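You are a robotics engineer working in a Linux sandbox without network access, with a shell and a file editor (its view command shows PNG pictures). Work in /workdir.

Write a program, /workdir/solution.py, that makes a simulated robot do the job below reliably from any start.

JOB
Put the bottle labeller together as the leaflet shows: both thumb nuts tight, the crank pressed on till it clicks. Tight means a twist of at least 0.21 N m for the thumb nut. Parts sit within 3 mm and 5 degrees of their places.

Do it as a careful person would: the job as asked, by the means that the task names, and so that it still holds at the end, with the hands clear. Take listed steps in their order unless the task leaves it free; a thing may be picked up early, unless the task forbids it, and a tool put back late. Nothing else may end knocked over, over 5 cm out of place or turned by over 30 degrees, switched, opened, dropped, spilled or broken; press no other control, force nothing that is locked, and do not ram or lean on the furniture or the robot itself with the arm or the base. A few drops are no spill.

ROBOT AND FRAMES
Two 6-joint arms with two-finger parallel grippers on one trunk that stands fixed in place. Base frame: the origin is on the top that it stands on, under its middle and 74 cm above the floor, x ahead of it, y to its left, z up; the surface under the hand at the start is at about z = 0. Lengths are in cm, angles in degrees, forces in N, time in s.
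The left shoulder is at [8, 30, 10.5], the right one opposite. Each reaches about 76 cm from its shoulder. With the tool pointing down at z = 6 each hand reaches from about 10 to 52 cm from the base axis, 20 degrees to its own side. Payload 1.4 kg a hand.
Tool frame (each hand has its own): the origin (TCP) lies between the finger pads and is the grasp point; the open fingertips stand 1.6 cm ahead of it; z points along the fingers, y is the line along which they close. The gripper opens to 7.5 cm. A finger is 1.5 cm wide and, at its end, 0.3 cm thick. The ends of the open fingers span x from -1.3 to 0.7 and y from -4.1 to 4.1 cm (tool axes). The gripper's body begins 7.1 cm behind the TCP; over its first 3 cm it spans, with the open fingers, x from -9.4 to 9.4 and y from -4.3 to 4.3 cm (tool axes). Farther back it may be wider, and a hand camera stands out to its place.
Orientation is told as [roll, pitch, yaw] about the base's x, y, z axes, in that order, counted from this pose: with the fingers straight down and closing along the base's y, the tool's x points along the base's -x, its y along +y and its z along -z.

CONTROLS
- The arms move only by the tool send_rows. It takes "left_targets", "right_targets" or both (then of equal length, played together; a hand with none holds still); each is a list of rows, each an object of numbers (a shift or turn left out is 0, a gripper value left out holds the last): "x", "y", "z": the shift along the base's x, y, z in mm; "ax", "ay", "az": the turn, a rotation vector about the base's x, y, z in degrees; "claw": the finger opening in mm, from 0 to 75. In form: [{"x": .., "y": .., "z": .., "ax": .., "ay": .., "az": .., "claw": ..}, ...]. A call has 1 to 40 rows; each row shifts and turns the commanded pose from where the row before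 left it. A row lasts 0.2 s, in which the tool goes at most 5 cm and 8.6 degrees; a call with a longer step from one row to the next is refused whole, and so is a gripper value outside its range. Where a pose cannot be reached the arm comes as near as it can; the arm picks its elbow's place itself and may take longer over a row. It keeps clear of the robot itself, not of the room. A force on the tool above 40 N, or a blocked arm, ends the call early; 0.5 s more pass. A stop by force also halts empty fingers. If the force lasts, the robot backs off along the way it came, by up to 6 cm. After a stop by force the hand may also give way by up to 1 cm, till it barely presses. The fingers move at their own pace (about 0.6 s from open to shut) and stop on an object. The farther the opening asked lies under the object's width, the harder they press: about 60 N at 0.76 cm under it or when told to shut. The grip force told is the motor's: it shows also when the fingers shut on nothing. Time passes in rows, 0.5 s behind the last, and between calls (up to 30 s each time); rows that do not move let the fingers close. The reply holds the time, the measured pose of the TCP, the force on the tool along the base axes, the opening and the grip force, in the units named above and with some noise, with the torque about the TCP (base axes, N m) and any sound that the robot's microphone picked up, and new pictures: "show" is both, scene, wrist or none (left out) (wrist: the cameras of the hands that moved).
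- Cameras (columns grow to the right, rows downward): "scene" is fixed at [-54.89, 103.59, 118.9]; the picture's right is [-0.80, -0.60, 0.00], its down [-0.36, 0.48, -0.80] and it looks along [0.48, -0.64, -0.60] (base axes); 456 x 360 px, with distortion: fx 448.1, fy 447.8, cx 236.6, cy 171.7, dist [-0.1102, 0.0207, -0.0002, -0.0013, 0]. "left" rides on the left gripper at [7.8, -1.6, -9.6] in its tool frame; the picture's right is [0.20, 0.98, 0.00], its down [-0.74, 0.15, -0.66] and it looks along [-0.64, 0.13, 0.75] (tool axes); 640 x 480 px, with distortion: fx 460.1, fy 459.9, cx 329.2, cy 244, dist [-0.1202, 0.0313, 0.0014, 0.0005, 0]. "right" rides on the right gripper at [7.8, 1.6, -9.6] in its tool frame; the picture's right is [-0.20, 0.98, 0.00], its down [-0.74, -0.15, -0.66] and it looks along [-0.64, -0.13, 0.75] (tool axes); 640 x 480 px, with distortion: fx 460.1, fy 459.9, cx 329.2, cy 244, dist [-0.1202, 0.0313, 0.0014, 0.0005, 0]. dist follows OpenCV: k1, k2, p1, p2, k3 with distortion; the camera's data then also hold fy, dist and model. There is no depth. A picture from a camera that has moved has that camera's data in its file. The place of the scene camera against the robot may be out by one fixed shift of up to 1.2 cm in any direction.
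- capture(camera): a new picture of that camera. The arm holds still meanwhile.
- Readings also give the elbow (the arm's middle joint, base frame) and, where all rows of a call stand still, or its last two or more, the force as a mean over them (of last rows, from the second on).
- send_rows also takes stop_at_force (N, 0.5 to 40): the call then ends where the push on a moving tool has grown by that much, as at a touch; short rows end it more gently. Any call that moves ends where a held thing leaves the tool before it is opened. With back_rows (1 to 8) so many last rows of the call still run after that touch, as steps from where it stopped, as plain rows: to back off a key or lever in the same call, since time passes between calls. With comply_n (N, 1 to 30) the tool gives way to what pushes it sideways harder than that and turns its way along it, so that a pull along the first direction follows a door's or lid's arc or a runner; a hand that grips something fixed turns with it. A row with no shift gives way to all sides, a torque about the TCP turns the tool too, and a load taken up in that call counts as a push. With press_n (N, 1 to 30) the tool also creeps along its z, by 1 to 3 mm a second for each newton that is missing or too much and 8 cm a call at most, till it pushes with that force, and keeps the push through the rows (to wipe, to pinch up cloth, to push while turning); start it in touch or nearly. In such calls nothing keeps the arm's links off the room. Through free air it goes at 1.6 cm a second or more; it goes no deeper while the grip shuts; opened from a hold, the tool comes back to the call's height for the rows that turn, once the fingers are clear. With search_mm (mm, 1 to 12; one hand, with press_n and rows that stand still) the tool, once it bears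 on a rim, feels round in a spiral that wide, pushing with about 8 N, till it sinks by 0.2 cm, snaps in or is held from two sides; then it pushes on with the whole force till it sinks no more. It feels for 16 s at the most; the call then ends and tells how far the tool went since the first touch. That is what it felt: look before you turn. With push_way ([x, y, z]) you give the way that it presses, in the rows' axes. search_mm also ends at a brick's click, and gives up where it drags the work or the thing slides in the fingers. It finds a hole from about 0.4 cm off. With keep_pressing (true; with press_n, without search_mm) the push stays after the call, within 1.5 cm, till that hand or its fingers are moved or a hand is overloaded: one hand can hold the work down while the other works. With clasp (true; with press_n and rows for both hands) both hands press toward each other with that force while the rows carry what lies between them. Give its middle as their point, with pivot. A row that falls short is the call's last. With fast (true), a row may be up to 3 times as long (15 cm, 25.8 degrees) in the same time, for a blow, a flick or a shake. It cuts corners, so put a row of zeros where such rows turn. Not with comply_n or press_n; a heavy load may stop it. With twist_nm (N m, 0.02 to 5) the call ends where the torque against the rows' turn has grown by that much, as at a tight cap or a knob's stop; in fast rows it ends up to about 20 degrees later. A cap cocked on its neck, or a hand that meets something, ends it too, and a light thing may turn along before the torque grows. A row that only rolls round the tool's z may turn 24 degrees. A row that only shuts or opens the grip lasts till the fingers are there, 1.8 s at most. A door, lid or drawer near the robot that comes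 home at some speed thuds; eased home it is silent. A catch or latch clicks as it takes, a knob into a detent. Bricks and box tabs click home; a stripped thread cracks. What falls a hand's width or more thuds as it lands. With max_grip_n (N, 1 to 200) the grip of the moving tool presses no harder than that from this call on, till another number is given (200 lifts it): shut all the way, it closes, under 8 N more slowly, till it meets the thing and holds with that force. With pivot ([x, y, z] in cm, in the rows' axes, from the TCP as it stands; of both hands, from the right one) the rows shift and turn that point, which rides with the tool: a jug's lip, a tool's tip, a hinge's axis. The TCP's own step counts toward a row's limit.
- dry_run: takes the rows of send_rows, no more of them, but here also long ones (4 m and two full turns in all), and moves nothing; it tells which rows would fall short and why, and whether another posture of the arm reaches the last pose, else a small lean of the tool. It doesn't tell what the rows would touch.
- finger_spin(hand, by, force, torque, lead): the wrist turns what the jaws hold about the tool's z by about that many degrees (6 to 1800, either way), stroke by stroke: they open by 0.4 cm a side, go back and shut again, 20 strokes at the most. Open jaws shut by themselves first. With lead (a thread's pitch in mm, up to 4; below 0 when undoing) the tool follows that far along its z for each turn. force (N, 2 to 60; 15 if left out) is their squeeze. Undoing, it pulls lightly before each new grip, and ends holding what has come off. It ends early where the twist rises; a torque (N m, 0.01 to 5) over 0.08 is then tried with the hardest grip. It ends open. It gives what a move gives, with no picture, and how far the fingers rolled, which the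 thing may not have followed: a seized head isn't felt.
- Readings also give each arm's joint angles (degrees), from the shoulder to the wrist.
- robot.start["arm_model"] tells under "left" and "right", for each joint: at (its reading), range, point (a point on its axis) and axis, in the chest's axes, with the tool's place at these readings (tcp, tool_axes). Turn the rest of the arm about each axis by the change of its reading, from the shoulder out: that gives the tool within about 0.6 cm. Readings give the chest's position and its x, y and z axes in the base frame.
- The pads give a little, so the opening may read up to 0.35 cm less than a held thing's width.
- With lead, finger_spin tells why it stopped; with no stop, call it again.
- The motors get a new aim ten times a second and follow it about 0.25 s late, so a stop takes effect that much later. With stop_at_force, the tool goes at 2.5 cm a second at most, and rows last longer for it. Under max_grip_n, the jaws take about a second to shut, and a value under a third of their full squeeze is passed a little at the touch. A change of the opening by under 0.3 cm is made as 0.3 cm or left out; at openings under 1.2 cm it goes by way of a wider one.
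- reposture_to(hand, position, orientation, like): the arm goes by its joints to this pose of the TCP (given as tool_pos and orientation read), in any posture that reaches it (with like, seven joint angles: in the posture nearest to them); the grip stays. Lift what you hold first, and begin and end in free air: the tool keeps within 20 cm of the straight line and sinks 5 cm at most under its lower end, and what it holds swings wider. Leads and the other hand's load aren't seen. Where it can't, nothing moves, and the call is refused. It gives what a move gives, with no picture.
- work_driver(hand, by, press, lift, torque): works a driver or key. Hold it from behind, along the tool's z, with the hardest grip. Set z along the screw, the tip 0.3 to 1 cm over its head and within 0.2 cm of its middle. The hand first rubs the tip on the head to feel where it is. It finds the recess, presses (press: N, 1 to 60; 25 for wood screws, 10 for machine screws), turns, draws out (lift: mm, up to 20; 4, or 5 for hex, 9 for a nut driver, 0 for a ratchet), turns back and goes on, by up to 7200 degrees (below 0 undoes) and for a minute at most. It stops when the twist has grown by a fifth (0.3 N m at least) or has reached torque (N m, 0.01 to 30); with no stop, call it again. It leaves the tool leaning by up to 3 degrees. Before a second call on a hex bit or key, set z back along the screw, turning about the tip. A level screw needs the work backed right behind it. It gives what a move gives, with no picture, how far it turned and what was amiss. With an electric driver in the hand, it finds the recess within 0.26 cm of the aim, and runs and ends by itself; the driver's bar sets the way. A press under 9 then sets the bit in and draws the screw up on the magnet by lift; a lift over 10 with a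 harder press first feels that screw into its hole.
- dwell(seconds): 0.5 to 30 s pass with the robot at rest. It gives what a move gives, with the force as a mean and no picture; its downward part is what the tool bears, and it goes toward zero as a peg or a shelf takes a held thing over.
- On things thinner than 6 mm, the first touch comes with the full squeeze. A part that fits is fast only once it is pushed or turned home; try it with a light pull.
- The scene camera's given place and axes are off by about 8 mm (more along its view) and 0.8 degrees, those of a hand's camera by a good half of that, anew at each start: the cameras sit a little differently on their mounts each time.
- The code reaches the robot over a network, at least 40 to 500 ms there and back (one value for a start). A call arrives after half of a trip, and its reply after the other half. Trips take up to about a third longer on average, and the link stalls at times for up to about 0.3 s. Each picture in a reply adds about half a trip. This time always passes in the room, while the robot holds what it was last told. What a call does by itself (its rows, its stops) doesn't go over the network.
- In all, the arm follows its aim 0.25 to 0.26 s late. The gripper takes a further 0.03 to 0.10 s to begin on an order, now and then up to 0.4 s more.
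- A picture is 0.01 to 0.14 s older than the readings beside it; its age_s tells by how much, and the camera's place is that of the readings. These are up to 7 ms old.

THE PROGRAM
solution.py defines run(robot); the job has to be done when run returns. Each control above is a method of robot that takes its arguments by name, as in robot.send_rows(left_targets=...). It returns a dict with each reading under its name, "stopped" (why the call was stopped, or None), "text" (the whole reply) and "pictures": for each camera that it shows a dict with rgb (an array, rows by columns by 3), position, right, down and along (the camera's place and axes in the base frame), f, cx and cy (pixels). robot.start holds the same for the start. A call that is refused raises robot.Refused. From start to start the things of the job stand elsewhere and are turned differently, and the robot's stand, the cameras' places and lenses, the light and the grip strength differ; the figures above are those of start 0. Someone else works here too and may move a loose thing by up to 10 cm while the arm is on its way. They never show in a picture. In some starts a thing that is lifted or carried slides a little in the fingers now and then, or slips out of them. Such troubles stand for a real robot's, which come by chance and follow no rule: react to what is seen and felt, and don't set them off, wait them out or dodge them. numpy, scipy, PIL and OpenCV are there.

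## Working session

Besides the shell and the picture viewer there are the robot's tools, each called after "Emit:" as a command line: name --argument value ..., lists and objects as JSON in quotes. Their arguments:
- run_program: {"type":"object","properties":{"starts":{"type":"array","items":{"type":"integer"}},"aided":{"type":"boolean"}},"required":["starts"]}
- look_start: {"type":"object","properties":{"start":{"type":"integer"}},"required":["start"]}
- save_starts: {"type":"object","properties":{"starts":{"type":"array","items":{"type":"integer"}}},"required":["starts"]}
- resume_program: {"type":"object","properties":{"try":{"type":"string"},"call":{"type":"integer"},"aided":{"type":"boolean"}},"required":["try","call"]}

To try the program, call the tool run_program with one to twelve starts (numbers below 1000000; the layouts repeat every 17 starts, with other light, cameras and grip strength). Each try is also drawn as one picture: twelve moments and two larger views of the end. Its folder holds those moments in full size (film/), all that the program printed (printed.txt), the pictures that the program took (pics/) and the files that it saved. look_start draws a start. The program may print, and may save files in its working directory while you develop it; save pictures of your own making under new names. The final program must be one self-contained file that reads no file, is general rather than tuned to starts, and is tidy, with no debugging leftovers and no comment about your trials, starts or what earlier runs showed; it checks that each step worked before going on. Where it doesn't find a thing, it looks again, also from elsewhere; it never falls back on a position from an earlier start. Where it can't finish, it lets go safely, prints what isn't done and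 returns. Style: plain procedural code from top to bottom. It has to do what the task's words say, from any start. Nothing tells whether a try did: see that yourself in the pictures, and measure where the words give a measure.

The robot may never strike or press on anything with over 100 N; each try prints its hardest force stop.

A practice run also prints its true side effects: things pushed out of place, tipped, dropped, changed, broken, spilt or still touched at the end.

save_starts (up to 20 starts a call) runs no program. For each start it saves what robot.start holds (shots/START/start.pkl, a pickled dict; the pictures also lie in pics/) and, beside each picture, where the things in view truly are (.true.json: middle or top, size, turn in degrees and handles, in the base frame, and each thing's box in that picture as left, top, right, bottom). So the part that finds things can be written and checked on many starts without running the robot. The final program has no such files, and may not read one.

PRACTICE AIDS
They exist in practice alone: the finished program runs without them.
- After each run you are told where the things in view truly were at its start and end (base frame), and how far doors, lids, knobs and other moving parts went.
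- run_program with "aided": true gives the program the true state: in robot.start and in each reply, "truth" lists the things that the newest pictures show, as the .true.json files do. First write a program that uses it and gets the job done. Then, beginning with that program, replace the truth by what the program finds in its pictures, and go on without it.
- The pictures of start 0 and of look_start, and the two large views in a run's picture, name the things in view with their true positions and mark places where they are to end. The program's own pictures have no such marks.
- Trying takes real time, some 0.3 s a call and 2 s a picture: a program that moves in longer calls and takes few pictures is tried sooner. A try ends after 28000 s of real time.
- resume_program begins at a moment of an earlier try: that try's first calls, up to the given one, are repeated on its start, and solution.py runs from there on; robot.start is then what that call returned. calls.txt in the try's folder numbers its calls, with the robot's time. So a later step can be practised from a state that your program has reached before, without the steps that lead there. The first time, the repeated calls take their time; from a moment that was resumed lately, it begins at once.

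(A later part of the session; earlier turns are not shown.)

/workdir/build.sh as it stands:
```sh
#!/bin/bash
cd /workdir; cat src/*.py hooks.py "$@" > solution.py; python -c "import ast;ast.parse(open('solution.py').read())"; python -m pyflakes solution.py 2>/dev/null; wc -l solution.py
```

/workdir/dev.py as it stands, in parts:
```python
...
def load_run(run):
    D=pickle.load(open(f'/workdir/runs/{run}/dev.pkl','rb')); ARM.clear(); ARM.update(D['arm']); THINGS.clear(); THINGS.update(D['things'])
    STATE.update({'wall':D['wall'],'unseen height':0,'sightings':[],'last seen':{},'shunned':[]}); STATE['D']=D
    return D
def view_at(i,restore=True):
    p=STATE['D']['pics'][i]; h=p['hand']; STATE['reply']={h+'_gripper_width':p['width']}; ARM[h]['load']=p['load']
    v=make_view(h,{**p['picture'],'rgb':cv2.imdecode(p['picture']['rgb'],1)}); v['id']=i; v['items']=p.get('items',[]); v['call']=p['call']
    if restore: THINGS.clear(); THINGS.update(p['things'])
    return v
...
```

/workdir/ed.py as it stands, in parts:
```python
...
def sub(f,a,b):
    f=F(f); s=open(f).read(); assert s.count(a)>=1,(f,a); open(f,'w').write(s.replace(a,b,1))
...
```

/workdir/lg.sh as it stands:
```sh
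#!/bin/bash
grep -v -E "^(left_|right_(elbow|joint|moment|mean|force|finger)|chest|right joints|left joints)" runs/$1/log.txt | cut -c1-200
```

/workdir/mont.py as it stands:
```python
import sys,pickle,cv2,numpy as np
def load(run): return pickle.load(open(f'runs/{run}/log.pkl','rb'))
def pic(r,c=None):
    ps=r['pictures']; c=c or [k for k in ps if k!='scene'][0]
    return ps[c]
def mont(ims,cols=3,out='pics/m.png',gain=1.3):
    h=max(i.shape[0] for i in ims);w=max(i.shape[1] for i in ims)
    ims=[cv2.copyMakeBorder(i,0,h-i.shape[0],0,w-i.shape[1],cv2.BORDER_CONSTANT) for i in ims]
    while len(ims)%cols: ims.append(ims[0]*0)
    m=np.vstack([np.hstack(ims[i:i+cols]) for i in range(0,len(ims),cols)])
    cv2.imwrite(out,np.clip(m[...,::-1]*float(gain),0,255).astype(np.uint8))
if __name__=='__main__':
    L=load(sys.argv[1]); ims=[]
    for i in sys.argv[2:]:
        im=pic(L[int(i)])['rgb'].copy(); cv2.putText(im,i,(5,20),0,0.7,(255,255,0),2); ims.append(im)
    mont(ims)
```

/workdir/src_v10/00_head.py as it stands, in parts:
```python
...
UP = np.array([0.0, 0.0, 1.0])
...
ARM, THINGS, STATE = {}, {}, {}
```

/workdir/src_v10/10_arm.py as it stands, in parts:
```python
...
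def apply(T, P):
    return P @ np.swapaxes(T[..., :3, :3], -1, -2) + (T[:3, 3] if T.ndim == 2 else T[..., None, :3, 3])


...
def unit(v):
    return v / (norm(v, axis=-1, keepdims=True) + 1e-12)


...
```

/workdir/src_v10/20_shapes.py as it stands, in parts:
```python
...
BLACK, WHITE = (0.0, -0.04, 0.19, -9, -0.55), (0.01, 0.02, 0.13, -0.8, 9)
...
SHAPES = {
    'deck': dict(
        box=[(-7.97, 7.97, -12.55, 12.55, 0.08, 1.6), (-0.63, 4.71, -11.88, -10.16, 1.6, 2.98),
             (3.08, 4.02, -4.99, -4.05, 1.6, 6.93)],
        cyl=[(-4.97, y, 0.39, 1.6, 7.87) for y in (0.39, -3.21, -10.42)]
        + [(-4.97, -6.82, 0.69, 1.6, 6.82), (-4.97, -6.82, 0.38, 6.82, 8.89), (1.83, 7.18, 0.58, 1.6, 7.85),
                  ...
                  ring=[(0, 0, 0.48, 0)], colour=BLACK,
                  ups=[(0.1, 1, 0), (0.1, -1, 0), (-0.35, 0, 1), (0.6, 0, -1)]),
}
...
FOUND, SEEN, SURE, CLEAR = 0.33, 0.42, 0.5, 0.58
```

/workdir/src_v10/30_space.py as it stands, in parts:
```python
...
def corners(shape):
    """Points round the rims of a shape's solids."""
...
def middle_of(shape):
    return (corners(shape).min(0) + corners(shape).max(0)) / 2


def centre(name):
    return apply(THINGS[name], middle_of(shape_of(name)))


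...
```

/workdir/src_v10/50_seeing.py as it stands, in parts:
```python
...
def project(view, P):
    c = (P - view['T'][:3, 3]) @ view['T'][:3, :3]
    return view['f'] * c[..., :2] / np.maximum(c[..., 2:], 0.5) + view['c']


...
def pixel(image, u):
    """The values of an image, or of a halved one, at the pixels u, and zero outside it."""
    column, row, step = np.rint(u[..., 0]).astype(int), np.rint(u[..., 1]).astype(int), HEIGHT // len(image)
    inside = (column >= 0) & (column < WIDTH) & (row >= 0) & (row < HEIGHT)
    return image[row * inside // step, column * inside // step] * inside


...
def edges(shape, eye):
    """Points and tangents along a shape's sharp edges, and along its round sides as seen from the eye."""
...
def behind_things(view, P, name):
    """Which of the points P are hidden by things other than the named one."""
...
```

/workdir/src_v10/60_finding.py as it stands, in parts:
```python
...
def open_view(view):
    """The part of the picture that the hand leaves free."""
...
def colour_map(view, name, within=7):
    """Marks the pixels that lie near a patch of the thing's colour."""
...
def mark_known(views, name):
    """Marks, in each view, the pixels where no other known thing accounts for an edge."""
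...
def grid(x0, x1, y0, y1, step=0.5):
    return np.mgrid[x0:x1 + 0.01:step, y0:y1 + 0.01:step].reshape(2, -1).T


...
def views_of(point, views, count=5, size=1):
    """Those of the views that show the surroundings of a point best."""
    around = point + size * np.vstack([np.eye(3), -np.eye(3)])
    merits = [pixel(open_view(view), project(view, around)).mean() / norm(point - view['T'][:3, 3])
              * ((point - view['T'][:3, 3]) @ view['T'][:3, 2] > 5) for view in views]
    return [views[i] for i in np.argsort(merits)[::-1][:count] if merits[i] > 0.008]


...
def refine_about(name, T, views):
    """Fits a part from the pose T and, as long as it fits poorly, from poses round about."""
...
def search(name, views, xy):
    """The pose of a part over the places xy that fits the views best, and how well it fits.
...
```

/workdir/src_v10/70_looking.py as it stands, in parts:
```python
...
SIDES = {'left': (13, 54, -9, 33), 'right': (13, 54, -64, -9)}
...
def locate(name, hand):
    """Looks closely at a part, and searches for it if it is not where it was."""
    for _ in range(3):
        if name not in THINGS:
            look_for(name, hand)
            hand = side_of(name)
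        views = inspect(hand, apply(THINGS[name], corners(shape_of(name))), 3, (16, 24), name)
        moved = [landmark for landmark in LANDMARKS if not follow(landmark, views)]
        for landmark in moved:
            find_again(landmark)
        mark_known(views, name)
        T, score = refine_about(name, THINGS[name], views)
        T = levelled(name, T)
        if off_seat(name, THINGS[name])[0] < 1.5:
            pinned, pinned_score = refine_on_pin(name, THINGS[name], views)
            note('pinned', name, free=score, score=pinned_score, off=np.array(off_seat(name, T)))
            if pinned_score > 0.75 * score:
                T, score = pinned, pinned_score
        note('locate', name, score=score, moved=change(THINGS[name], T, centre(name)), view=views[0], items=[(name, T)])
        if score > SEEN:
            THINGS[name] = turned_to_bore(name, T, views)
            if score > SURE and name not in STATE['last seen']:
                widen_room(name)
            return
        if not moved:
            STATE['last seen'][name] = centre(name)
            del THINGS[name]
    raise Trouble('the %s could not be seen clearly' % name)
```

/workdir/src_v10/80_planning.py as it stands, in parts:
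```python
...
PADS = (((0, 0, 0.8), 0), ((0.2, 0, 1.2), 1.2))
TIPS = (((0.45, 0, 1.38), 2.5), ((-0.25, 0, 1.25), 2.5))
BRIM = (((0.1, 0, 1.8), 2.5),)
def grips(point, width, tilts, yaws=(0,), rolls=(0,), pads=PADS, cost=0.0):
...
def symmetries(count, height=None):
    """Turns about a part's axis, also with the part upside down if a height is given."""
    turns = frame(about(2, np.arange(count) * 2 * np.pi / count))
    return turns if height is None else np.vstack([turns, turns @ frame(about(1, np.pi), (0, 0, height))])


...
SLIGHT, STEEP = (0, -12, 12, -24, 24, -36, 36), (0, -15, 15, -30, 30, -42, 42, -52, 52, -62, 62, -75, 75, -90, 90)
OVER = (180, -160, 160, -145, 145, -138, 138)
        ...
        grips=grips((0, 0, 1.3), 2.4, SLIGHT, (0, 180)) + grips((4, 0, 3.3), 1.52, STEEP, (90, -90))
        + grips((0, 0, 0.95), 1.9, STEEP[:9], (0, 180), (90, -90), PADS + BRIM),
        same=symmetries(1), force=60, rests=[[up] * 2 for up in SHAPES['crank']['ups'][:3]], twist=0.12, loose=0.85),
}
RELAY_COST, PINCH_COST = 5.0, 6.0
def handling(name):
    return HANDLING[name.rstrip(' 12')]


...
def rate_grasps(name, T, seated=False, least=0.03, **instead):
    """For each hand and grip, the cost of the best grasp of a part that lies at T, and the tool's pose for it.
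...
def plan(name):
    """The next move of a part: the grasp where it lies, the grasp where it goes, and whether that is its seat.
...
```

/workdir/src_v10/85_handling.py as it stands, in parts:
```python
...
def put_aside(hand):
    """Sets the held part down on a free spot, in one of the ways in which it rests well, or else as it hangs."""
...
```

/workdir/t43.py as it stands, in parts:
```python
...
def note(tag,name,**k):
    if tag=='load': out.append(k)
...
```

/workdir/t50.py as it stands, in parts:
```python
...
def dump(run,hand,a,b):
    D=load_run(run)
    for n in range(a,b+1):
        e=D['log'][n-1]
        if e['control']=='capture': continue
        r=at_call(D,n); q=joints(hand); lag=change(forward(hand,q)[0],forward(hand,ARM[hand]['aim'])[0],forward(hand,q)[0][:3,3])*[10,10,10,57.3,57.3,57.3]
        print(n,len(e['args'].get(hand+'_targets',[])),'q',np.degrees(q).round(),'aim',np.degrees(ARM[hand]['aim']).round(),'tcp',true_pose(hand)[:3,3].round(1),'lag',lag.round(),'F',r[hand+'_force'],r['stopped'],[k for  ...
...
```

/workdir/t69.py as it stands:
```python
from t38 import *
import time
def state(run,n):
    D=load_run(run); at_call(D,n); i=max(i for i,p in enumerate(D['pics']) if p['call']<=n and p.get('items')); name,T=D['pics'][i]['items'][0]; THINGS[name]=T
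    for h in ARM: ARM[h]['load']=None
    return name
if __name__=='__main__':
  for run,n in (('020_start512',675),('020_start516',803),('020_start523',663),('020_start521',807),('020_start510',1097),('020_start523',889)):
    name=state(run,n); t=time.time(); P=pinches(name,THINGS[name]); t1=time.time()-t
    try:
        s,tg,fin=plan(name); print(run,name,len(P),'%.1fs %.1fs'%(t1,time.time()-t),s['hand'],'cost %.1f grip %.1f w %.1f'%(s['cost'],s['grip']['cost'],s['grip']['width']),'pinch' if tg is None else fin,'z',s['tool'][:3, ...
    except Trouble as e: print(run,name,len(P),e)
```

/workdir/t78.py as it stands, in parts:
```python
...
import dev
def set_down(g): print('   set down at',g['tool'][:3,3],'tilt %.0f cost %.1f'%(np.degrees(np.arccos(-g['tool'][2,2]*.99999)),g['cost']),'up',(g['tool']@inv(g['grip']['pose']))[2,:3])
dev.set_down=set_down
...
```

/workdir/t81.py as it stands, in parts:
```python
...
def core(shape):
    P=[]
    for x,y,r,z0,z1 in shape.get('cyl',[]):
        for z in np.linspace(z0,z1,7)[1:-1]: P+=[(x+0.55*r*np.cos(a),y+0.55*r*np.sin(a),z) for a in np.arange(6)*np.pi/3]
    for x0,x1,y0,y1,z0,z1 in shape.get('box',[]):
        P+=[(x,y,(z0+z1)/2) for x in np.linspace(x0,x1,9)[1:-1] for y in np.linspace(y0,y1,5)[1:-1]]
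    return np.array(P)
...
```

View /workdir/pics/m.png

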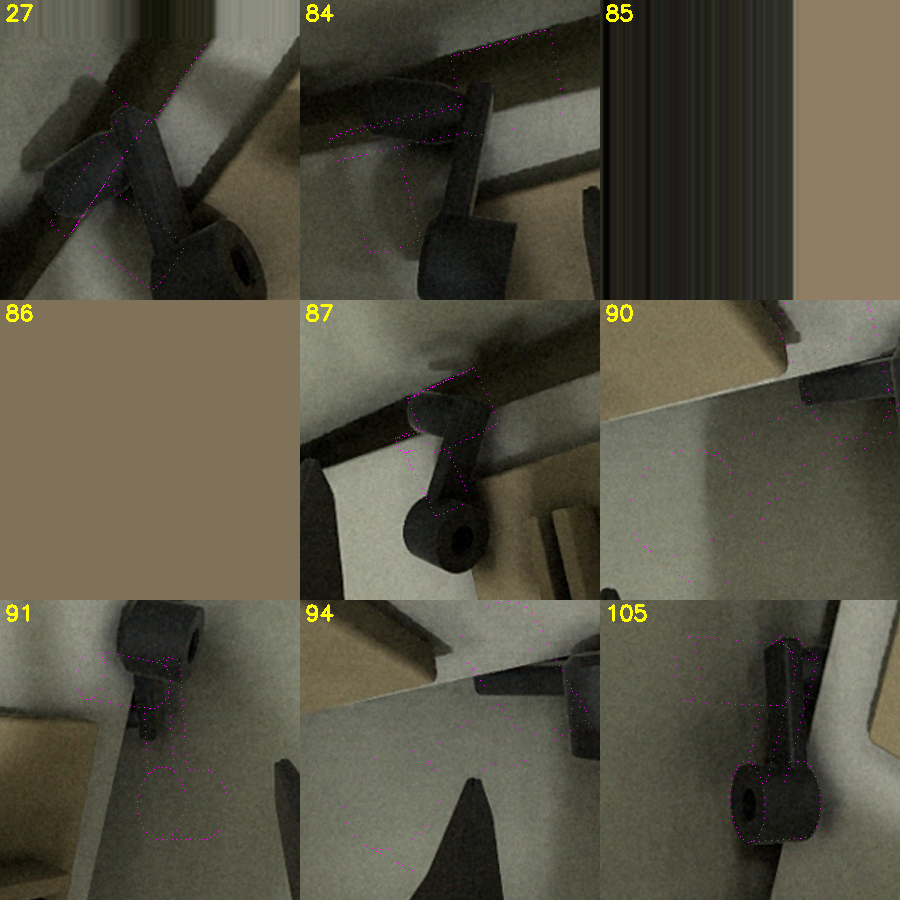

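```bash
cd /workdir; cat ed.py; python - <<'E'
from ed import *
sub('80',"""        + grips((0, 0, 0.95), 1.9, STEEP[:9], (0, 180), (90, -90), PADS + BRIM),
""","""        + grips((0, 0, 0.95), 1.9, STEEP[:9], (0, 180), (90, -90), PADS + BRIM)
        + grips((0, 0, 0.55), 2.4, OVER[3:] + (-128, 128), (90, -90), pads=TIPS, cost=-2.0),
""")
E
cat > t82.py <<'E'
from t69 import *
for n in (718,775,805,865,931,1001):
    name=state('028_start918',n); T=THINGS[name]; G=handling(name)['grips']
    here=rate_grasps(name,T,least=-0.15)
    print(n,centre(name),T[2,:3],' here',[(h['hand'][0],i%len(G),float(round(h['cost'],1))) for i,h in enumerate(here) if h['cost']<np.inf])
    t=time.time(); s,tg,fin=plan(name)
    print('   ',s['hand'],'cost %.1f grip %.1f w %.1f'%(s['cost'],s['grip']['cost'],s['grip']['width']),'aside' if tg is None else (fin,round(tg['cost'],1),(tg['tool']@inv(tg['grip']['pose']))[2,:3],tg['tool'][2,2].round(2)),s['tool'][2,:3],'%.0fs'%(time.time()-t))
E
python t82.py
```

```text
import re
def sub(f,a,b):
    f=F(f); s=open(f).read(); assert s.count(a)>=1,(f,a); open(f,'w').write(s.replace(a,b,1))
def F(f):
    import glob; return glob.glob('/workdir/src/%s*.py'%f)[0]
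def func(f,name,new):
    f=F(f); s=open(f).read(); m=re.search(r'^def %s\(.*?(?=\n\n\n|\n?\Z)'%name,s,re.S|re.M); assert m,(f,name)
    rest=s[m.end():]
    open(f,'w').write(s[:m.start()]+new.strip('\n')+(rest if new.strip() else rest.lstrip('\n')))
718 [18.03 -8.11  1.37] [ 0.5   0.09 -0.86]  here [('l', 197, 1.5), ('l', 199, 1.6), ('l', 201, 1.7), ('l', 209, 13.6)]
    right cost 7.8 grip 1.3 w 1.6 aside [-0.01  0.   -1.  ] 10s
775 [15.07 -2.65  1.4 ] [ 0.47  0.11 -0.88]  here []
    right cost 7.6 grip 1.1 w 1.6 aside [ 0.02 -0.   -1.  ] 2s
805 [18.14 -8.08  1.25] [ 0.48  0.08 -0.87]  here []
    right cost 7.9 grip 1.4 w 1.6 aside [-0.01  0.   -1.  ] 2s
865 [18.09 -8.11  1.28] [ 0.48 -0.1  -0.87]  here []
    right cost 7.7 grip 1.3 w 1.6 aside [-0.16  0.   -0.99] 2s
931 [15.97 -1.46  1.3 ] [ 0.46  0.11 -0.88]  here []
    left cost 7.5 grip 1.1 w 1.6 aside [ 0.02 -0.   -1.  ] 2s
1001 [15.98 -0.86  1.29] [ 0.47  0.09 -0.88]  here [('l', 203, 1.7), ('l', 215, 13.7)]
    right cost 7.9 grip 1.5 w 1.6 aside [-0.1  0.  -1. ] 10s
```

```bash
cd /workdir; cat > t83.py <<'E'
from dev import *
sh=SHAPES['crank']; P=np.vstack([edges(sh,UP)[:,:3]]); com=np.array([1.7,0,1.69])
h=lambda u:(-(P-com)@u).max()
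def settle(u):
    u=unit(np.array(u,float)); rng=np.random.default_rng(0)
    for _ in range(1500):
        c=unit(u+0.02*rng.normal(size=(12,3))); v=[h(x) for x in c]
        if min(v)<h(u): u=c[np.argmin(v)]
    return u.round(2),round(h(u),2)
for lean in (0,10,20,30,40,50):
    for pitch in (-50,-25,0,25,50):
        a=np.radians(29+pitch); u=np.array([np.sin(a),0,-np.cos(a)])*np.cos(np.radians(lean))+np.array([0,np.sin(np.radians(lean)),0])
        print(lean,pitch,round(h(u),2),settle(u),end=' | ')
    print()
E
python t83.py
```

```text
0 -50 3.67 (array([ 0.5 ,  0.  , -0.87]), np.float64(1.62)) | 0 -25 2.65 (array([ 0.5 , -0.  , -0.87]), np.float64(1.62)) | 0 0 1.66 (array([ 0.5 ,  0.  , -0.87]), np.float64(1.62)) | 0 25 2.47 (array([ 0.5 , -0.  , -0.87]), np.float64(1.62)) | 0 50 2.88 (array([ 0.5 , -0.  , -0.87]), np.float64(1.62)) | 
10 -50 3.65 (array([ 0.5 ,  0.  , -0.87]), np.float64(1.62)) | 10 -25 2.7 (array([ 0.5 ,  0.  , -0.87]), np.float64(1.62)) | 10 0 1.66 (array([ 0.5 ,  0.  , -0.87]), np.float64(1.62)) | 10 25 2.45 (array([ 0.5 , -0.  , -0.87]), np.float64(1.62)) | 10 50 2.86 (array([-0.11,  0.99,  0.  ]), np.float64(1.01)) | 
20 -50 3.56 (array([-0.11,  0.99, -0.  ]), np.float64(1.01)) | 20 -25 2.7 (array([ 0.5 ,  0.  , -0.87]), np.float64(1.62)) | 20 0 1.65 (array([ 0.5 ,  0.  , -0.87]), np.float64(1.62)) | 20 25 2.41 (array([ 0.5 , -0.  , -0.87]), np.float64(1.62)) | 20 50 2.78 (array([-0.11,  0.99, -0.  ]), np.float64(1.01)) | 
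30 -50 3.39 (array([-0.11,  0.99,  0.  ]), np.float64(1.01)) | 30 -25 2.63 (array([-0.11,  0.99, -0.  ]), np.float64(1.01)) | 30 0 1.65 (array([-0.11,  0.99,  0.  ]), np.float64(1.01)) | 30 25 2.33 (array([-0.11,  0.99,  0.  ]), np.float64(1.01)) | 30 50 2.66 (array([-0.11,  0.99,  0.  ]), np.float64(1.01)) | 
40 -50 3.13 (array([-0.11,  0.99, -0.  ]), np.float64(1.01)) | 40 -25 2.48 (array([-0.11,  0.99,  0.  ]), np.float64(1.01)) | 40 0 1.66 (array([-0.11,  0.99, -0.  ]), np.float64(1.01)) | 40 25 2.22 (array([-0.11,  0.99,  0.  ]), np.float64(1.01)) | 40 50 2.49 (array([-0.11,  0.99, -0.  ]), np.float64(1.01)) | 
50 -50 2.79 (array([-0.11,  0.99,  0.  ]), np.float64(1.01)) | 50 -25 2.25 (array([-0.11,  0.99,  0.  ]), np.float64(1.01)) | 50 0 1.64 (array([-0.11,  0.99,  0.  ]), np.float64(1.01)) | 50 25 2.07 (array([-0.11,  0.99, -0.  ]), np.float64(1.01)) | 50 50 2.29 (array([-0.11,  0.99,  0.  ]), np.float64(1.01)) | 
```

```bash
cd /workdir; cp src_v10/80_planning.py src/; python - <<'E'
from ed import *
sub('80',"""        same=symmetries(1), force=60, rests=[[up] * 2 for up in SHAPES['crank']['ups'][:3]], twist=0.12, loose=0.85),
""","""        rests=[[up] * 2 for up in SHAPES['crank']['ups'][:3]] + [[(0.42, y, -0.73), (0.1, y * 2, 0)] for y in (0.54, -0.54)],
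        same=symmetries(1), force=60, twist=0.12, loose=0.85),
""")
E
cat > t82.py <<'E'
from t69 import *
import dev
def set_down(g): print('   set down at',g['tool'][:3,3],'tilt %.0f cost %.1f'%(np.degrees(np.arccos(-g['tool'][2,2]*.99999)),g['cost']),'up',(g['tool']@inv(g['grip']['pose']))[2,:3])
dev.set_down=set_down
for n in (718,775,805,865,931,1001):
    name=state('028_start918',n); T=THINGS[name]
    t=time.time(); s,tg,fin=plan(name)
    print(n,s['hand'],'cost %.1f grip %.1f w %.1f'%(s['cost'],s['grip']['cost'],s['grip']['width']),'aside' if tg is None else fin,'%.0fs'%(time.time()-t))
    if tg is None:
        h=s['hand']; ARM[h]['load']=dict(name=name,grip=s['grip'],pose=inv(s['grip']['pose'])); del THINGS[name]
        tp=dev.true_pose; dev.true_pose=lambda hand,q=None: s['tool'] if q is None else tp(hand,q); t=time.time()
        try: put_aside(h)
        except Trouble as e: print('   ',e)
        dev.true_pose=tp; print('   %.0fs'%(time.time()-t))
E
python t82.py
```

```text
718 right cost 7.8 grip 1.3 w 1.6 aside 2s
   set down at [15.12 -2.2   2.38] tilt 28 cost 2.1 up [ 0.42  0.54 -0.73]
   0s
775 right cost 7.6 grip 1.1 w 1.6 aside 2s
   set down at [15.13 -2.22  2.46] tilt 27 cost 1.7 up [ 0.42  0.54 -0.73]
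   0s
805 right cost 7.9 grip 1.4 w 1.6 aside 2s
   set down at [15.02 -2.18  2.26] tilt 28 cost 3.0 up [ 0.42  0.54 -0.73]
   0s
865 right cost 7.7 grip 1.3 w 1.6 aside 2s
   set down at [ 16.67 -15.18   2.47] tilt 29 cost 2.0 up [ 0.42 -0.54 -0.73]
   0s
931 left cost 7.5 grip 1.1 w 1.6 aside 2s
   set down at [18.53 -7.44  2.58] tilt 27 cost 1.4 up [ 0.42  0.54 -0.73]
   0s
1001 right cost 7.9 grip 1.5 w 1.6 aside 2s
   set down at [15.32 -2.23  2.6 ] tilt 28 cost 1.6 up [ 0.42  0.54 -0.73]
   0s
```

```bash
cd /workdir; nproc; for r in 025_start714 026_start816 028_start901 028_start918 028_start935 028_start952 028_start969 028_start986; do echo == $r; ./lg.sh $r | grep -E " (found|locate|search|update) crank" | head -5 | cut -c1-150; done; cat t38.py | head -30; grep -n "pics" hooks.py
```

```text
2
== 025_start714
  57    148 found crank score=0.46 at=[44.97 -57.89 2.28]
  65    212 locate crank score=0.35 moved=[-3.3 -7.5 1.5 5.4 3.7 2.8] pic27
  79    253 search crank score=0.68 at=[44.93 -55.92 2.17]
  85    288 locate crank score=0.65 moved=[-1.6 1.2 1.3 -0.6 -2.4 0.6] pic37
1090   2451 locate crank score=0.65 moved=[1.4 -0.3 -1.2 -1.0 0.9 -0.2] pic184
== 026_start816
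  57    140 found crank score=0.43 at=[47.21 -60.42 1.64]
  65    202 locate crank score=0.42 moved=[-1.0 1.0 2.5 -4.5 6.5 3.2] pic27
 964   2063 locate crank score=0.38 moved=[1.7 0.5 -4.6 -8.9 -1.0 -4.0] pic158
 979   2101 search crank score=0.51 at=[45.02 -55.72 2.26]
 986   2136 locate crank score=0.47 moved=[-0.4 -0.0 -0.8 2.8 2.8 1.6] pic168
== 028_start901
  57    130 found crank score=0.47 at=[45.34 -59.52 1.02]
  65    191 locate crank score=0.46 moved=[-7.0 1.5 3.9 -1.5 5.1 0.3] pic27
 390    722 locate crank score=0.48 moved=[8.5 1.6 1.3 -2.3 15.6 -4.9] pic84
 401    748 locate crank score=0.45 moved=[-3.2 1.8 3.0 -1.3 2.4 -0.9] pic87
 419    795 locate crank score=0.42 moved=[7.2 -2.3 1.3 2.8 3.5 -0.5] pic91
== 028_start918
  57    131 found crank score=0.49 at=[43.77 -57.22 2.24]
  64    182 locate crank score=0.41 moved=[3.0 -1.2 0.5 -4.1 1.2 0.3] pic27
  78    218 search crank score=0.66 at=[44.64 -55.73 2.25]
  84    253 locate crank score=0.63 moved=[0.7 0.6 0.1 -0.7 -0.3 0.8] pic37
 484    938 locate crank score=0.61 moved=[-0.7 -0.1 0.4 0.4 2.1 0.4] pic112
== 028_start935
  57    130 found crank score=0.35 at=[45.94 -61.39 0.15]
  65    183 locate crank score=0.25 moved=[8.2 -0.9 -1.7 9.1 -11.9 -10.5] pic27
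  79    213 search crank score=0.42 at=[44.86 -55.71 2.38]
 102    287 search crank score=0.42 at=[44.86 -55.71 2.38]
 125    364 search crank score=0.42 at=[44.86 -55.71 2.38]
== 028_start952
  57    136 found crank score=0.58 at=[46.28 -58.27 1.18]
 376    739 locate crank score=0.57 moved=[-0.5 1.9 4.7 -0.1 -1.9 0.6] pic81
 407    806 locate crank score=0.55 moved=[-2.1 -0.9 -1.3 -11.6 -0.2 0.5] pic86
 448    878 locate crank score=0.58 moved=[1.5 0.5 -3.7 -0.7 6.5 4.0] pic92
 486    940 locate crank score=0.50 moved=[-2.4 0.2 3.7 0.3 -5.4 -0.0] pic99
== 028_start969
  57    130 found crank score=0.47 at=[43.99 -57.28 2.35]
  65    190 locate crank score=0.36 moved=[-2.4 -0.0 0.0 8.3 -5.3 -2.0] pic27
  80    222 search crank score=0.66 at=[44.80 -55.77 2.22]
  86    250 locate crank score=0.63 moved=[-0.9 -0.4 -0.3 -1.4 -0.0 -0.1] pic37
 474    871 locate crank score=0.58 moved=[0.4 1.1 0.8 0.7 0.1 0.7] pic100
== 028_start986
  57    153 found crank score=0.41 at=[47.40 -60.19 0.70]
  65    220 locate crank score=0.35 moved=[-1.5 -3.2 -2.2 14.3 7.9 -20.8] pic27
  80    264 search crank score=0.59 at=[44.82 -55.72 2.47]
  86    295 locate crank score=0.58 moved=[1.5 1.5 -2.4 2.3 -0.6 1.8] pic37
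 406    907 locate crank score=0.61 moved=[-0.7 -2.1 0.4 -0.1 1.3 -0.1] pic94
from dev import *
import sys
def at_call(D,n):
    e=D['log'][n-1]; assert e['n']==n
    r=[x['reply'] for x in D['log'][:n] if 'right_tool_pos' in x['reply']][-1]; STATE['reply']=r
    for h in ARM: ARM[h]['aim']=D['log'][min(n,len(D['log'])-1)]['aim'][h]
    p=[p for p in D['pics'] if p['call']<=n][-1]; THINGS.clear(); THINGS.update(p['things']); return r
def parts(hand,q,width,load=None):
    balls=hand_balls(hand,width); P=apply(true_pose(hand,q),balls[:,:3]); _,links,axes=forward(hand,q); out={}
    out['room']=(gap_to_room(P)-balls[:,3]).min()
    for n,T in THINGS.items(): out[n]=(gap_to_shape(shape_of(n),apply(inv(T),P))-balls[:,3]).min()
    out['table']=(P[:,2]-balls[:,3]).min()
    m=np.array([links[3],links[4]-6*axes[4]]); out['motors room']=gap_to_room(m).min()-4.8; out['motors things']=gap_to_things(m).min()-4.8
    return {k:round(float(v),1) for k,v in out.items() if v<4}
if __name__=='__main__':
    D=load_run(sys.argv[1]); hand=sys.argv[2]; print('wall',STATE['wall'])
    for n in map(int,sys.argv[3:]):
        r=at_call(D,n); q=joints(hand); print(n,D['log'][n-1]['control'],'q',np.degrees(q).round(),'aim',np.degrees(ARM[hand]['aim']).round(),'tcp',true_pose(hand)[:3,3].round(1),'z',true_pose(hand)[:3,2].round(2),'F',r[hand+'_force'],parts(hand,q,opening(hand)))
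        print('    links',forward(hand,q)[1][2:5].round(1).tolist(),'cam',(true_pose(hand)@ARM[hand]['mount'])[:3,3].round(1))
34:    pickle.dump(dict(log=_LOG, pics=_PICS, arm={h: {k: v for k, v in a.items() if k != 'view'} for h, a in ARM.items()}, things=THINGS, wall=STATE['wall'], snap=_SNAP), open('dev.pkl', 'wb'))
59:    finally: _dump(robot); print('real %.0f s, cpu %.0f s, %d MB, %d calls, %d pics' % (time.time() - t0, time.process_time(), __import__('resource').getrusage(0).ru_maxrss // 1024, _N[0], len(_PICS)))
```

```bash
cd /workdir; cat > t84.py <<'E'
from dev import *
import dev,sys,time
from t81 import core,locates
RUNS='025_start714 026_start816 028_start901 028_start918 028_start935 028_start952 028_start969 028_start986'.split()
load_run('028_start918'); T0=view_at(37)['items'][0][1]; B0=THINGS['right board'].copy()
def dist(A,B): c=corners(SHAPES['crank']); return norm(apply(A,c)-apply(B,c),axis=1).max()
def setup(run):
    D=load_run(run); close=[view_at(i) for i in (27,28,29)] if run!='028_start952' else [view_at(i) for i in (81,82,83)]
    view_at(27); things=dict(THINGS)
    sv=[view_at(i,False) for i in range(27) if D['pics'][i]['hand']=='right'][1:]
    THINGS.pop('crank',None)
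    return sv,close,THINGS['right board']@inv(B0)@T0
if __name__=='__main__':
  print('up',T0[2,:3],'x',T0[:3,0],'z',T0[:3,2])
  out={}
  for run in RUNS:
    sv,close,T=setup(run); rec=[]
    for tag,V in (('survey',sv),('close',close)):
        mark_known(V,'crank'); Tt,s=refine_about('crank',T,V)
        r0=dev.refine; got=[]
        def rf(*a,**k):
            x=r0(*a,**k); got.append(x); return x
        dev.refine=rf; t=time.time(); x,y,_=T[:3,3]
        Ts,ss=search('crank',V,grid(*SIDES['right']) if tag=='survey' else grid(39,53,-65,-51)); dev.refine=r0
        print(run,tag,'true %.2f (moved %.1f) search %.2f off %.1f  %.0fs'%(s,dist(Tt,T),ss,dist(Ts,Tt),time.time()-t),flush=True)
        out[run,tag]=(Tt,s,[g for g in got if g[1]>0.25])
  pickle.dump(out,open('b84.pkl','wb'))
E
time python t84.py
```

```text
up [-0.29 -0.96 -0.05] x [-0.35 -0.89 -0.29] z [ 0.93 -0.35 -0.05]
025_start714 survey true 0.64 (moved 0.4) search 0.50 off 7.5  19s
025_start714 close true 0.61 (moved 0.1) search 0.43 off 10.3  5s
026_start816 survey true 0.63 (moved 0.5) search 0.43 off 8.9  17s
026_start816 close true 0.63 (moved 0.3) search 0.42 off 9.1  5s
028_start901 survey true 0.66 (moved 0.5) search 0.46 off 9.3  19s
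028_start901 close true 0.63 (moved 0.1) search 0.61 off 0.1  5s
028_start918 survey true 0.64 (moved 0.5) search 0.48 off 7.8  22s
028_start918 close true 0.59 (moved 0.2) search 0.60 off 0.1  5s
028_start935 survey true 0.63 (moved 0.4) search 0.35 off 9.3  23s
028_start935 close true 0.62 (moved 0.1) search 0.63 off 0.0  5s
028_start952 survey true 0.58 (moved 0.4) search 0.58 off 0.0  21s
028_start952 close true 0.57 (moved 0.1) search 0.46 off 1.6  6s
028_start969 survey true 0.60 (moved 0.3) search 0.48 off 7.8  22s
028_start969 close true 0.60 (moved 0.1) search 0.60 off 0.0  3s
028_start986 survey true 0.61 (moved 0.5) search 0.42 off 9.1  19s
028_start986 close true 0.61 (moved 0.2) search 0.38 off 6.9  6s
real	3m42.080s
user	3m42.163s
sys	0m0.440s
```

```bash
cd /workdir; python - <<'E'
from ed import *
sub('20',"ups=[(0.1, 1, 0), (0.1, -1, 0), (-0.35, 0, 1), (0.6, 0, -1)]),",
"ups=[(-0.11, 1, 0), (-0.11, -1, 0), (-0.34, 0, 1), (0.57, 0, -1)]\n                  + [(x, y, 0) for x in (-0.3, 0.1) for y in (1, -1)]),")
sub('80',"""        rests=[[up] * 2 for up in SHAPES['crank']['ups'][:3]] + [[(0.42, y, -0.73), (0.1, y * 2, 0)] for y in (0.54, -0.54)],
""","""        rests=[[up] * 2 for up in SHAPES['crank']['ups'][:3]]
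        + [[(0.42, 0.54 * y, -0.73), (-0.11, y, 0)] for y in (1, -1)],
""")
E
time python t84.py
```

```text
up [-0.29 -0.96 -0.05] x [-0.35 -0.89 -0.29] z [ 0.93 -0.35 -0.05]
025_start714 survey true 0.64 (moved 0.4) search 0.64 off 0.1  33s
025_start714 close true 0.61 (moved 0.1) search 0.59 off 0.1  5s
026_start816 survey true 0.63 (moved 0.5) search 0.62 off 0.1  30s
026_start816 close true 0.63 (moved 0.3) search 0.61 off 0.2  5s
028_start901 survey true 0.66 (moved 0.5) search 0.66 off 0.1  32s
028_start901 close true 0.63 (moved 0.1) search 0.63 off 0.1  5s
028_start918 survey true 0.64 (moved 0.5) search 0.65 off 0.1  30s
028_start918 close true 0.61 (moved 0.2) search 0.60 off 0.0  5s
028_start935 survey true 0.63 (moved 0.4) search 0.64 off 0.0  31s
028_start935 close true 0.62 (moved 0.1) search 0.62 off 0.0  5s
028_start952 survey true 0.58 (moved 0.4) search 0.58 off 0.0  30s
028_start952 close true 0.57 (moved 0.1) search 0.57 off 0.0  6s
028_start969 survey true 0.60 (moved 0.3) search 0.61 off 0.1  28s
028_start969 close true 0.60 (moved 0.1) search 0.60 off 0.0  1s
028_start986 survey true 0.61 (moved 0.5) search 0.62 off 0.2  30s
028_start986 close true 0.61 (moved 0.2) search 0.61 off 0.0  5s
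real	4m55.617s
user	4m55.428s
sys	0m0.689s
```

```bash
cd /workdir; cat > t85.py <<'E'
from t84 import *
out=pickle.load(open('b84.pkl','rb')); C=core(SHAPES['crank'])
opts={'old':BLACK,'t12':(-0.02,-0.06,0.12,-9,-0.55),'t12d':(-0.02,-0.06,0.12,-9,-0.7),'t15d':(-0.02,-0.06,0.15,-9,-0.7)}
def inner(T,V,col):
    SHAPES['crank']['colour']=col; got=[]
    for v in views_of(apply(T,middle_of(SHAPES['crank'])),V):
        P=apply(T,C); u=project(v,P); ok=pixel(open_view(v),u)>0; ok[ok]=~behind_things(v,P[ok],'crank')
        got+=list(pixel(colour_map(v,'crank',1),u[ok]))
    return np.mean(got) if got else 0
for run in RUNS:
    sv,close,T=setup(run)
    for tag,V in (('survey',sv),('close',close)):
        Tt,s,got=out[run,tag]; F=sorted([g for g in got if dist(g[0],Tt)>2.5],key=lambda g:-g[1])[:12]; line='%s %-6s true %.2f false %.2f'%(run[9:],tag,s,F[0][1] if F else 0)
        for k,col in opts.items():
            line+=' | %s T %.2f F %.2f -> %.2f'%(k,inner(Tt,V,col),max([inner(g[0],V,col) for g in F]+[0]),max([g[1]*min(1,inner(g[0],V,col)/0.85) for g in F]+[0]))
        print(line,flush=True)
E
python t85.py
```

```text
714 survey true 0.64 false 0.41 | old T 1.00 F 0.89 -> 0.38 | t12 T 0.93 F 0.76 -> 0.34 | t12d T 0.93 F 0.66 -> 0.30 | t15d T 0.97 F 0.71 -> 0.32
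714 close  true 0.61 false 0.38 | old T 1.00 F 0.98 -> 0.38 | t12 T 0.95 F 0.86 -> 0.38 | t12d T 0.95 F 0.84 -> 0.38 | t15d T 0.99 F 0.88 -> 0.38
816 survey true 0.63 false 0.44 | old T 0.98 F 0.94 -> 0.44 | t12 T 0.94 F 0.84 -> 0.41 | t12d T 0.94 F 0.75 -> 0.37 | t15d T 0.95 F 0.78 -> 0.39
816 close  true 0.63 false 0.41 | old T 0.99 F 0.93 -> 0.40 | t12 T 0.96 F 0.87 -> 0.38 | t12d T 0.96 F 0.87 -> 0.37 | t15d T 0.99 F 0.91 -> 0.39
901 survey true 0.66 false 0.44 | old T 0.99 F 0.86 -> 0.43 | t12 T 0.91 F 0.72 -> 0.33 | t12d T 0.91 F 0.61 -> 0.30 | t15d T 0.97 F 0.70 -> 0.32
901 close  true 0.63 false 0.46 | old T 0.99 F 0.95 -> 0.46 | t12 T 0.89 F 0.78 -> 0.42 | t12d T 0.89 F 0.78 -> 0.42 | t15d T 0.96 F 0.88 -> 0.46
918 survey true 0.64 false 0.38 | old T 1.00 F 0.86 -> 0.36 | t12 T 0.95 F 0.77 -> 0.31 | t12d T 0.94 F 0.67 -> 0.28 | t15d T 0.97 F 0.74 -> 0.31
918 close  true 0.61 false 0.37 | old T 0.98 F 0.95 -> 0.37 | t12 T 0.94 F 0.87 -> 0.37 | t12d T 0.94 F 0.83 -> 0.36 | t15d T 0.97 F 0.89 -> 0.37
935 survey true 0.63 false 0.37 | old T 1.00 F 0.86 -> 0.34 | t12 T 0.93 F 0.77 -> 0.28 | t12d T 0.93 F 0.68 -> 0.27 | t15d T 0.97 F 0.74 -> 0.31
935 close  true 0.62 false 0.37 | old T 1.00 F 0.95 -> 0.32 | t12 T 1.00 F 0.91 -> 0.32 | t12d T 1.00 F 0.80 -> 0.30 | t15d T 1.00 F 0.83 -> 0.31
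952 survey true 0.58 false 0.37 | old T 0.97 F 0.88 -> 0.35 | t12 T 0.93 F 0.78 -> 0.31 | t12d T 0.93 F 0.73 -> 0.26 | t15d T 0.94 F 0.74 -> 0.27
952 close  true 0.57 false 0.33 | old T 1.00 F 0.93 -> 0.30 | t12 T 1.00 F 0.86 -> 0.30 | t12d T 1.00 F 0.68 -> 0.23 | t15d T 1.00 F 0.68 -> 0.23
969 survey true 0.60 false 0.41 | old T 1.00 F 0.92 -> 0.40 | t12 T 0.94 F 0.81 -> 0.36 | t12d T 0.94 F 0.72 -> 0.30 | t15d T 0.97 F 0.80 -> 0.32
969 close  true 0.60 false 0.32 | old T 1.00 F 0.94 -> 0.32 | t12 T 1.00 F 0.87 -> 0.32 | t12d T 1.00 F 0.80 -> 0.30 | t15d T 1.00 F 0.81 -> 0.31
986 survey true 0.61 false 0.39 | old T 0.99 F 0.88 -> 0.39 | t12 T 0.95 F 0.82 -> 0.35 | t12d T 0.92 F 0.70 -> 0.31 | t15d T 0.93 F 0.74 -> 0.34
986 close  true 0.61 false 0.39 | old T 1.00 F 1.00 -> 0.39 | t12 T 0.99 F 0.91 -> 0.38 | t12d T 0.99 F 0.91 -> 0.35 | t15d T 1.00 F 0.96 -> 0.35
```

```bash
cd /workdir; python - <<'E'
from ed import *
sub('70',"""                T, score = pinned, pinned_score
        note('locate'""","""                T, score = pinned, pinned_score
        elif score < SURE:
            x, y, _ = centre(name)
            nearby, nearby_score = search(name, views, grid(x - 7, x + 7, y - 7, y + 7))
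            note('nearby', name, was=score, score=nearby_score, at=None if nearby is None else nearby[:3, 3])
            if nearby_score > max(score + 0.05, SURE):
                THINGS[name] = nearby
                continue
        note('locate'""")
E
cat only.py; cat resume.py; ./build.sh only.py
```

```text
_mount2 = mount
def mount(name):
    if 'reel' in name or 'nut' in name: return
    _mount2(name)
import sys,pickle,zlib,base64,subprocess
run,name=sys.argv[1:3]; extra=sys.argv[3:]
S=pickle.load(open(f'/workdir/runs/{run}/dev.pkl','rb'))['snap']
key=[k for k in S if k[0]==name or str(k[1])==name][0]
open('/tmp/res.py','w').write('_RESUME = %r\n'%((key[0],key[1],base64.b64encode(zlib.compress(S[key])).decode()),)+'\n'.join(extra)+'\n')
subprocess.run(['./build.sh','/tmp/res.py']); print('resume at call',key)
2173 solution.py
```

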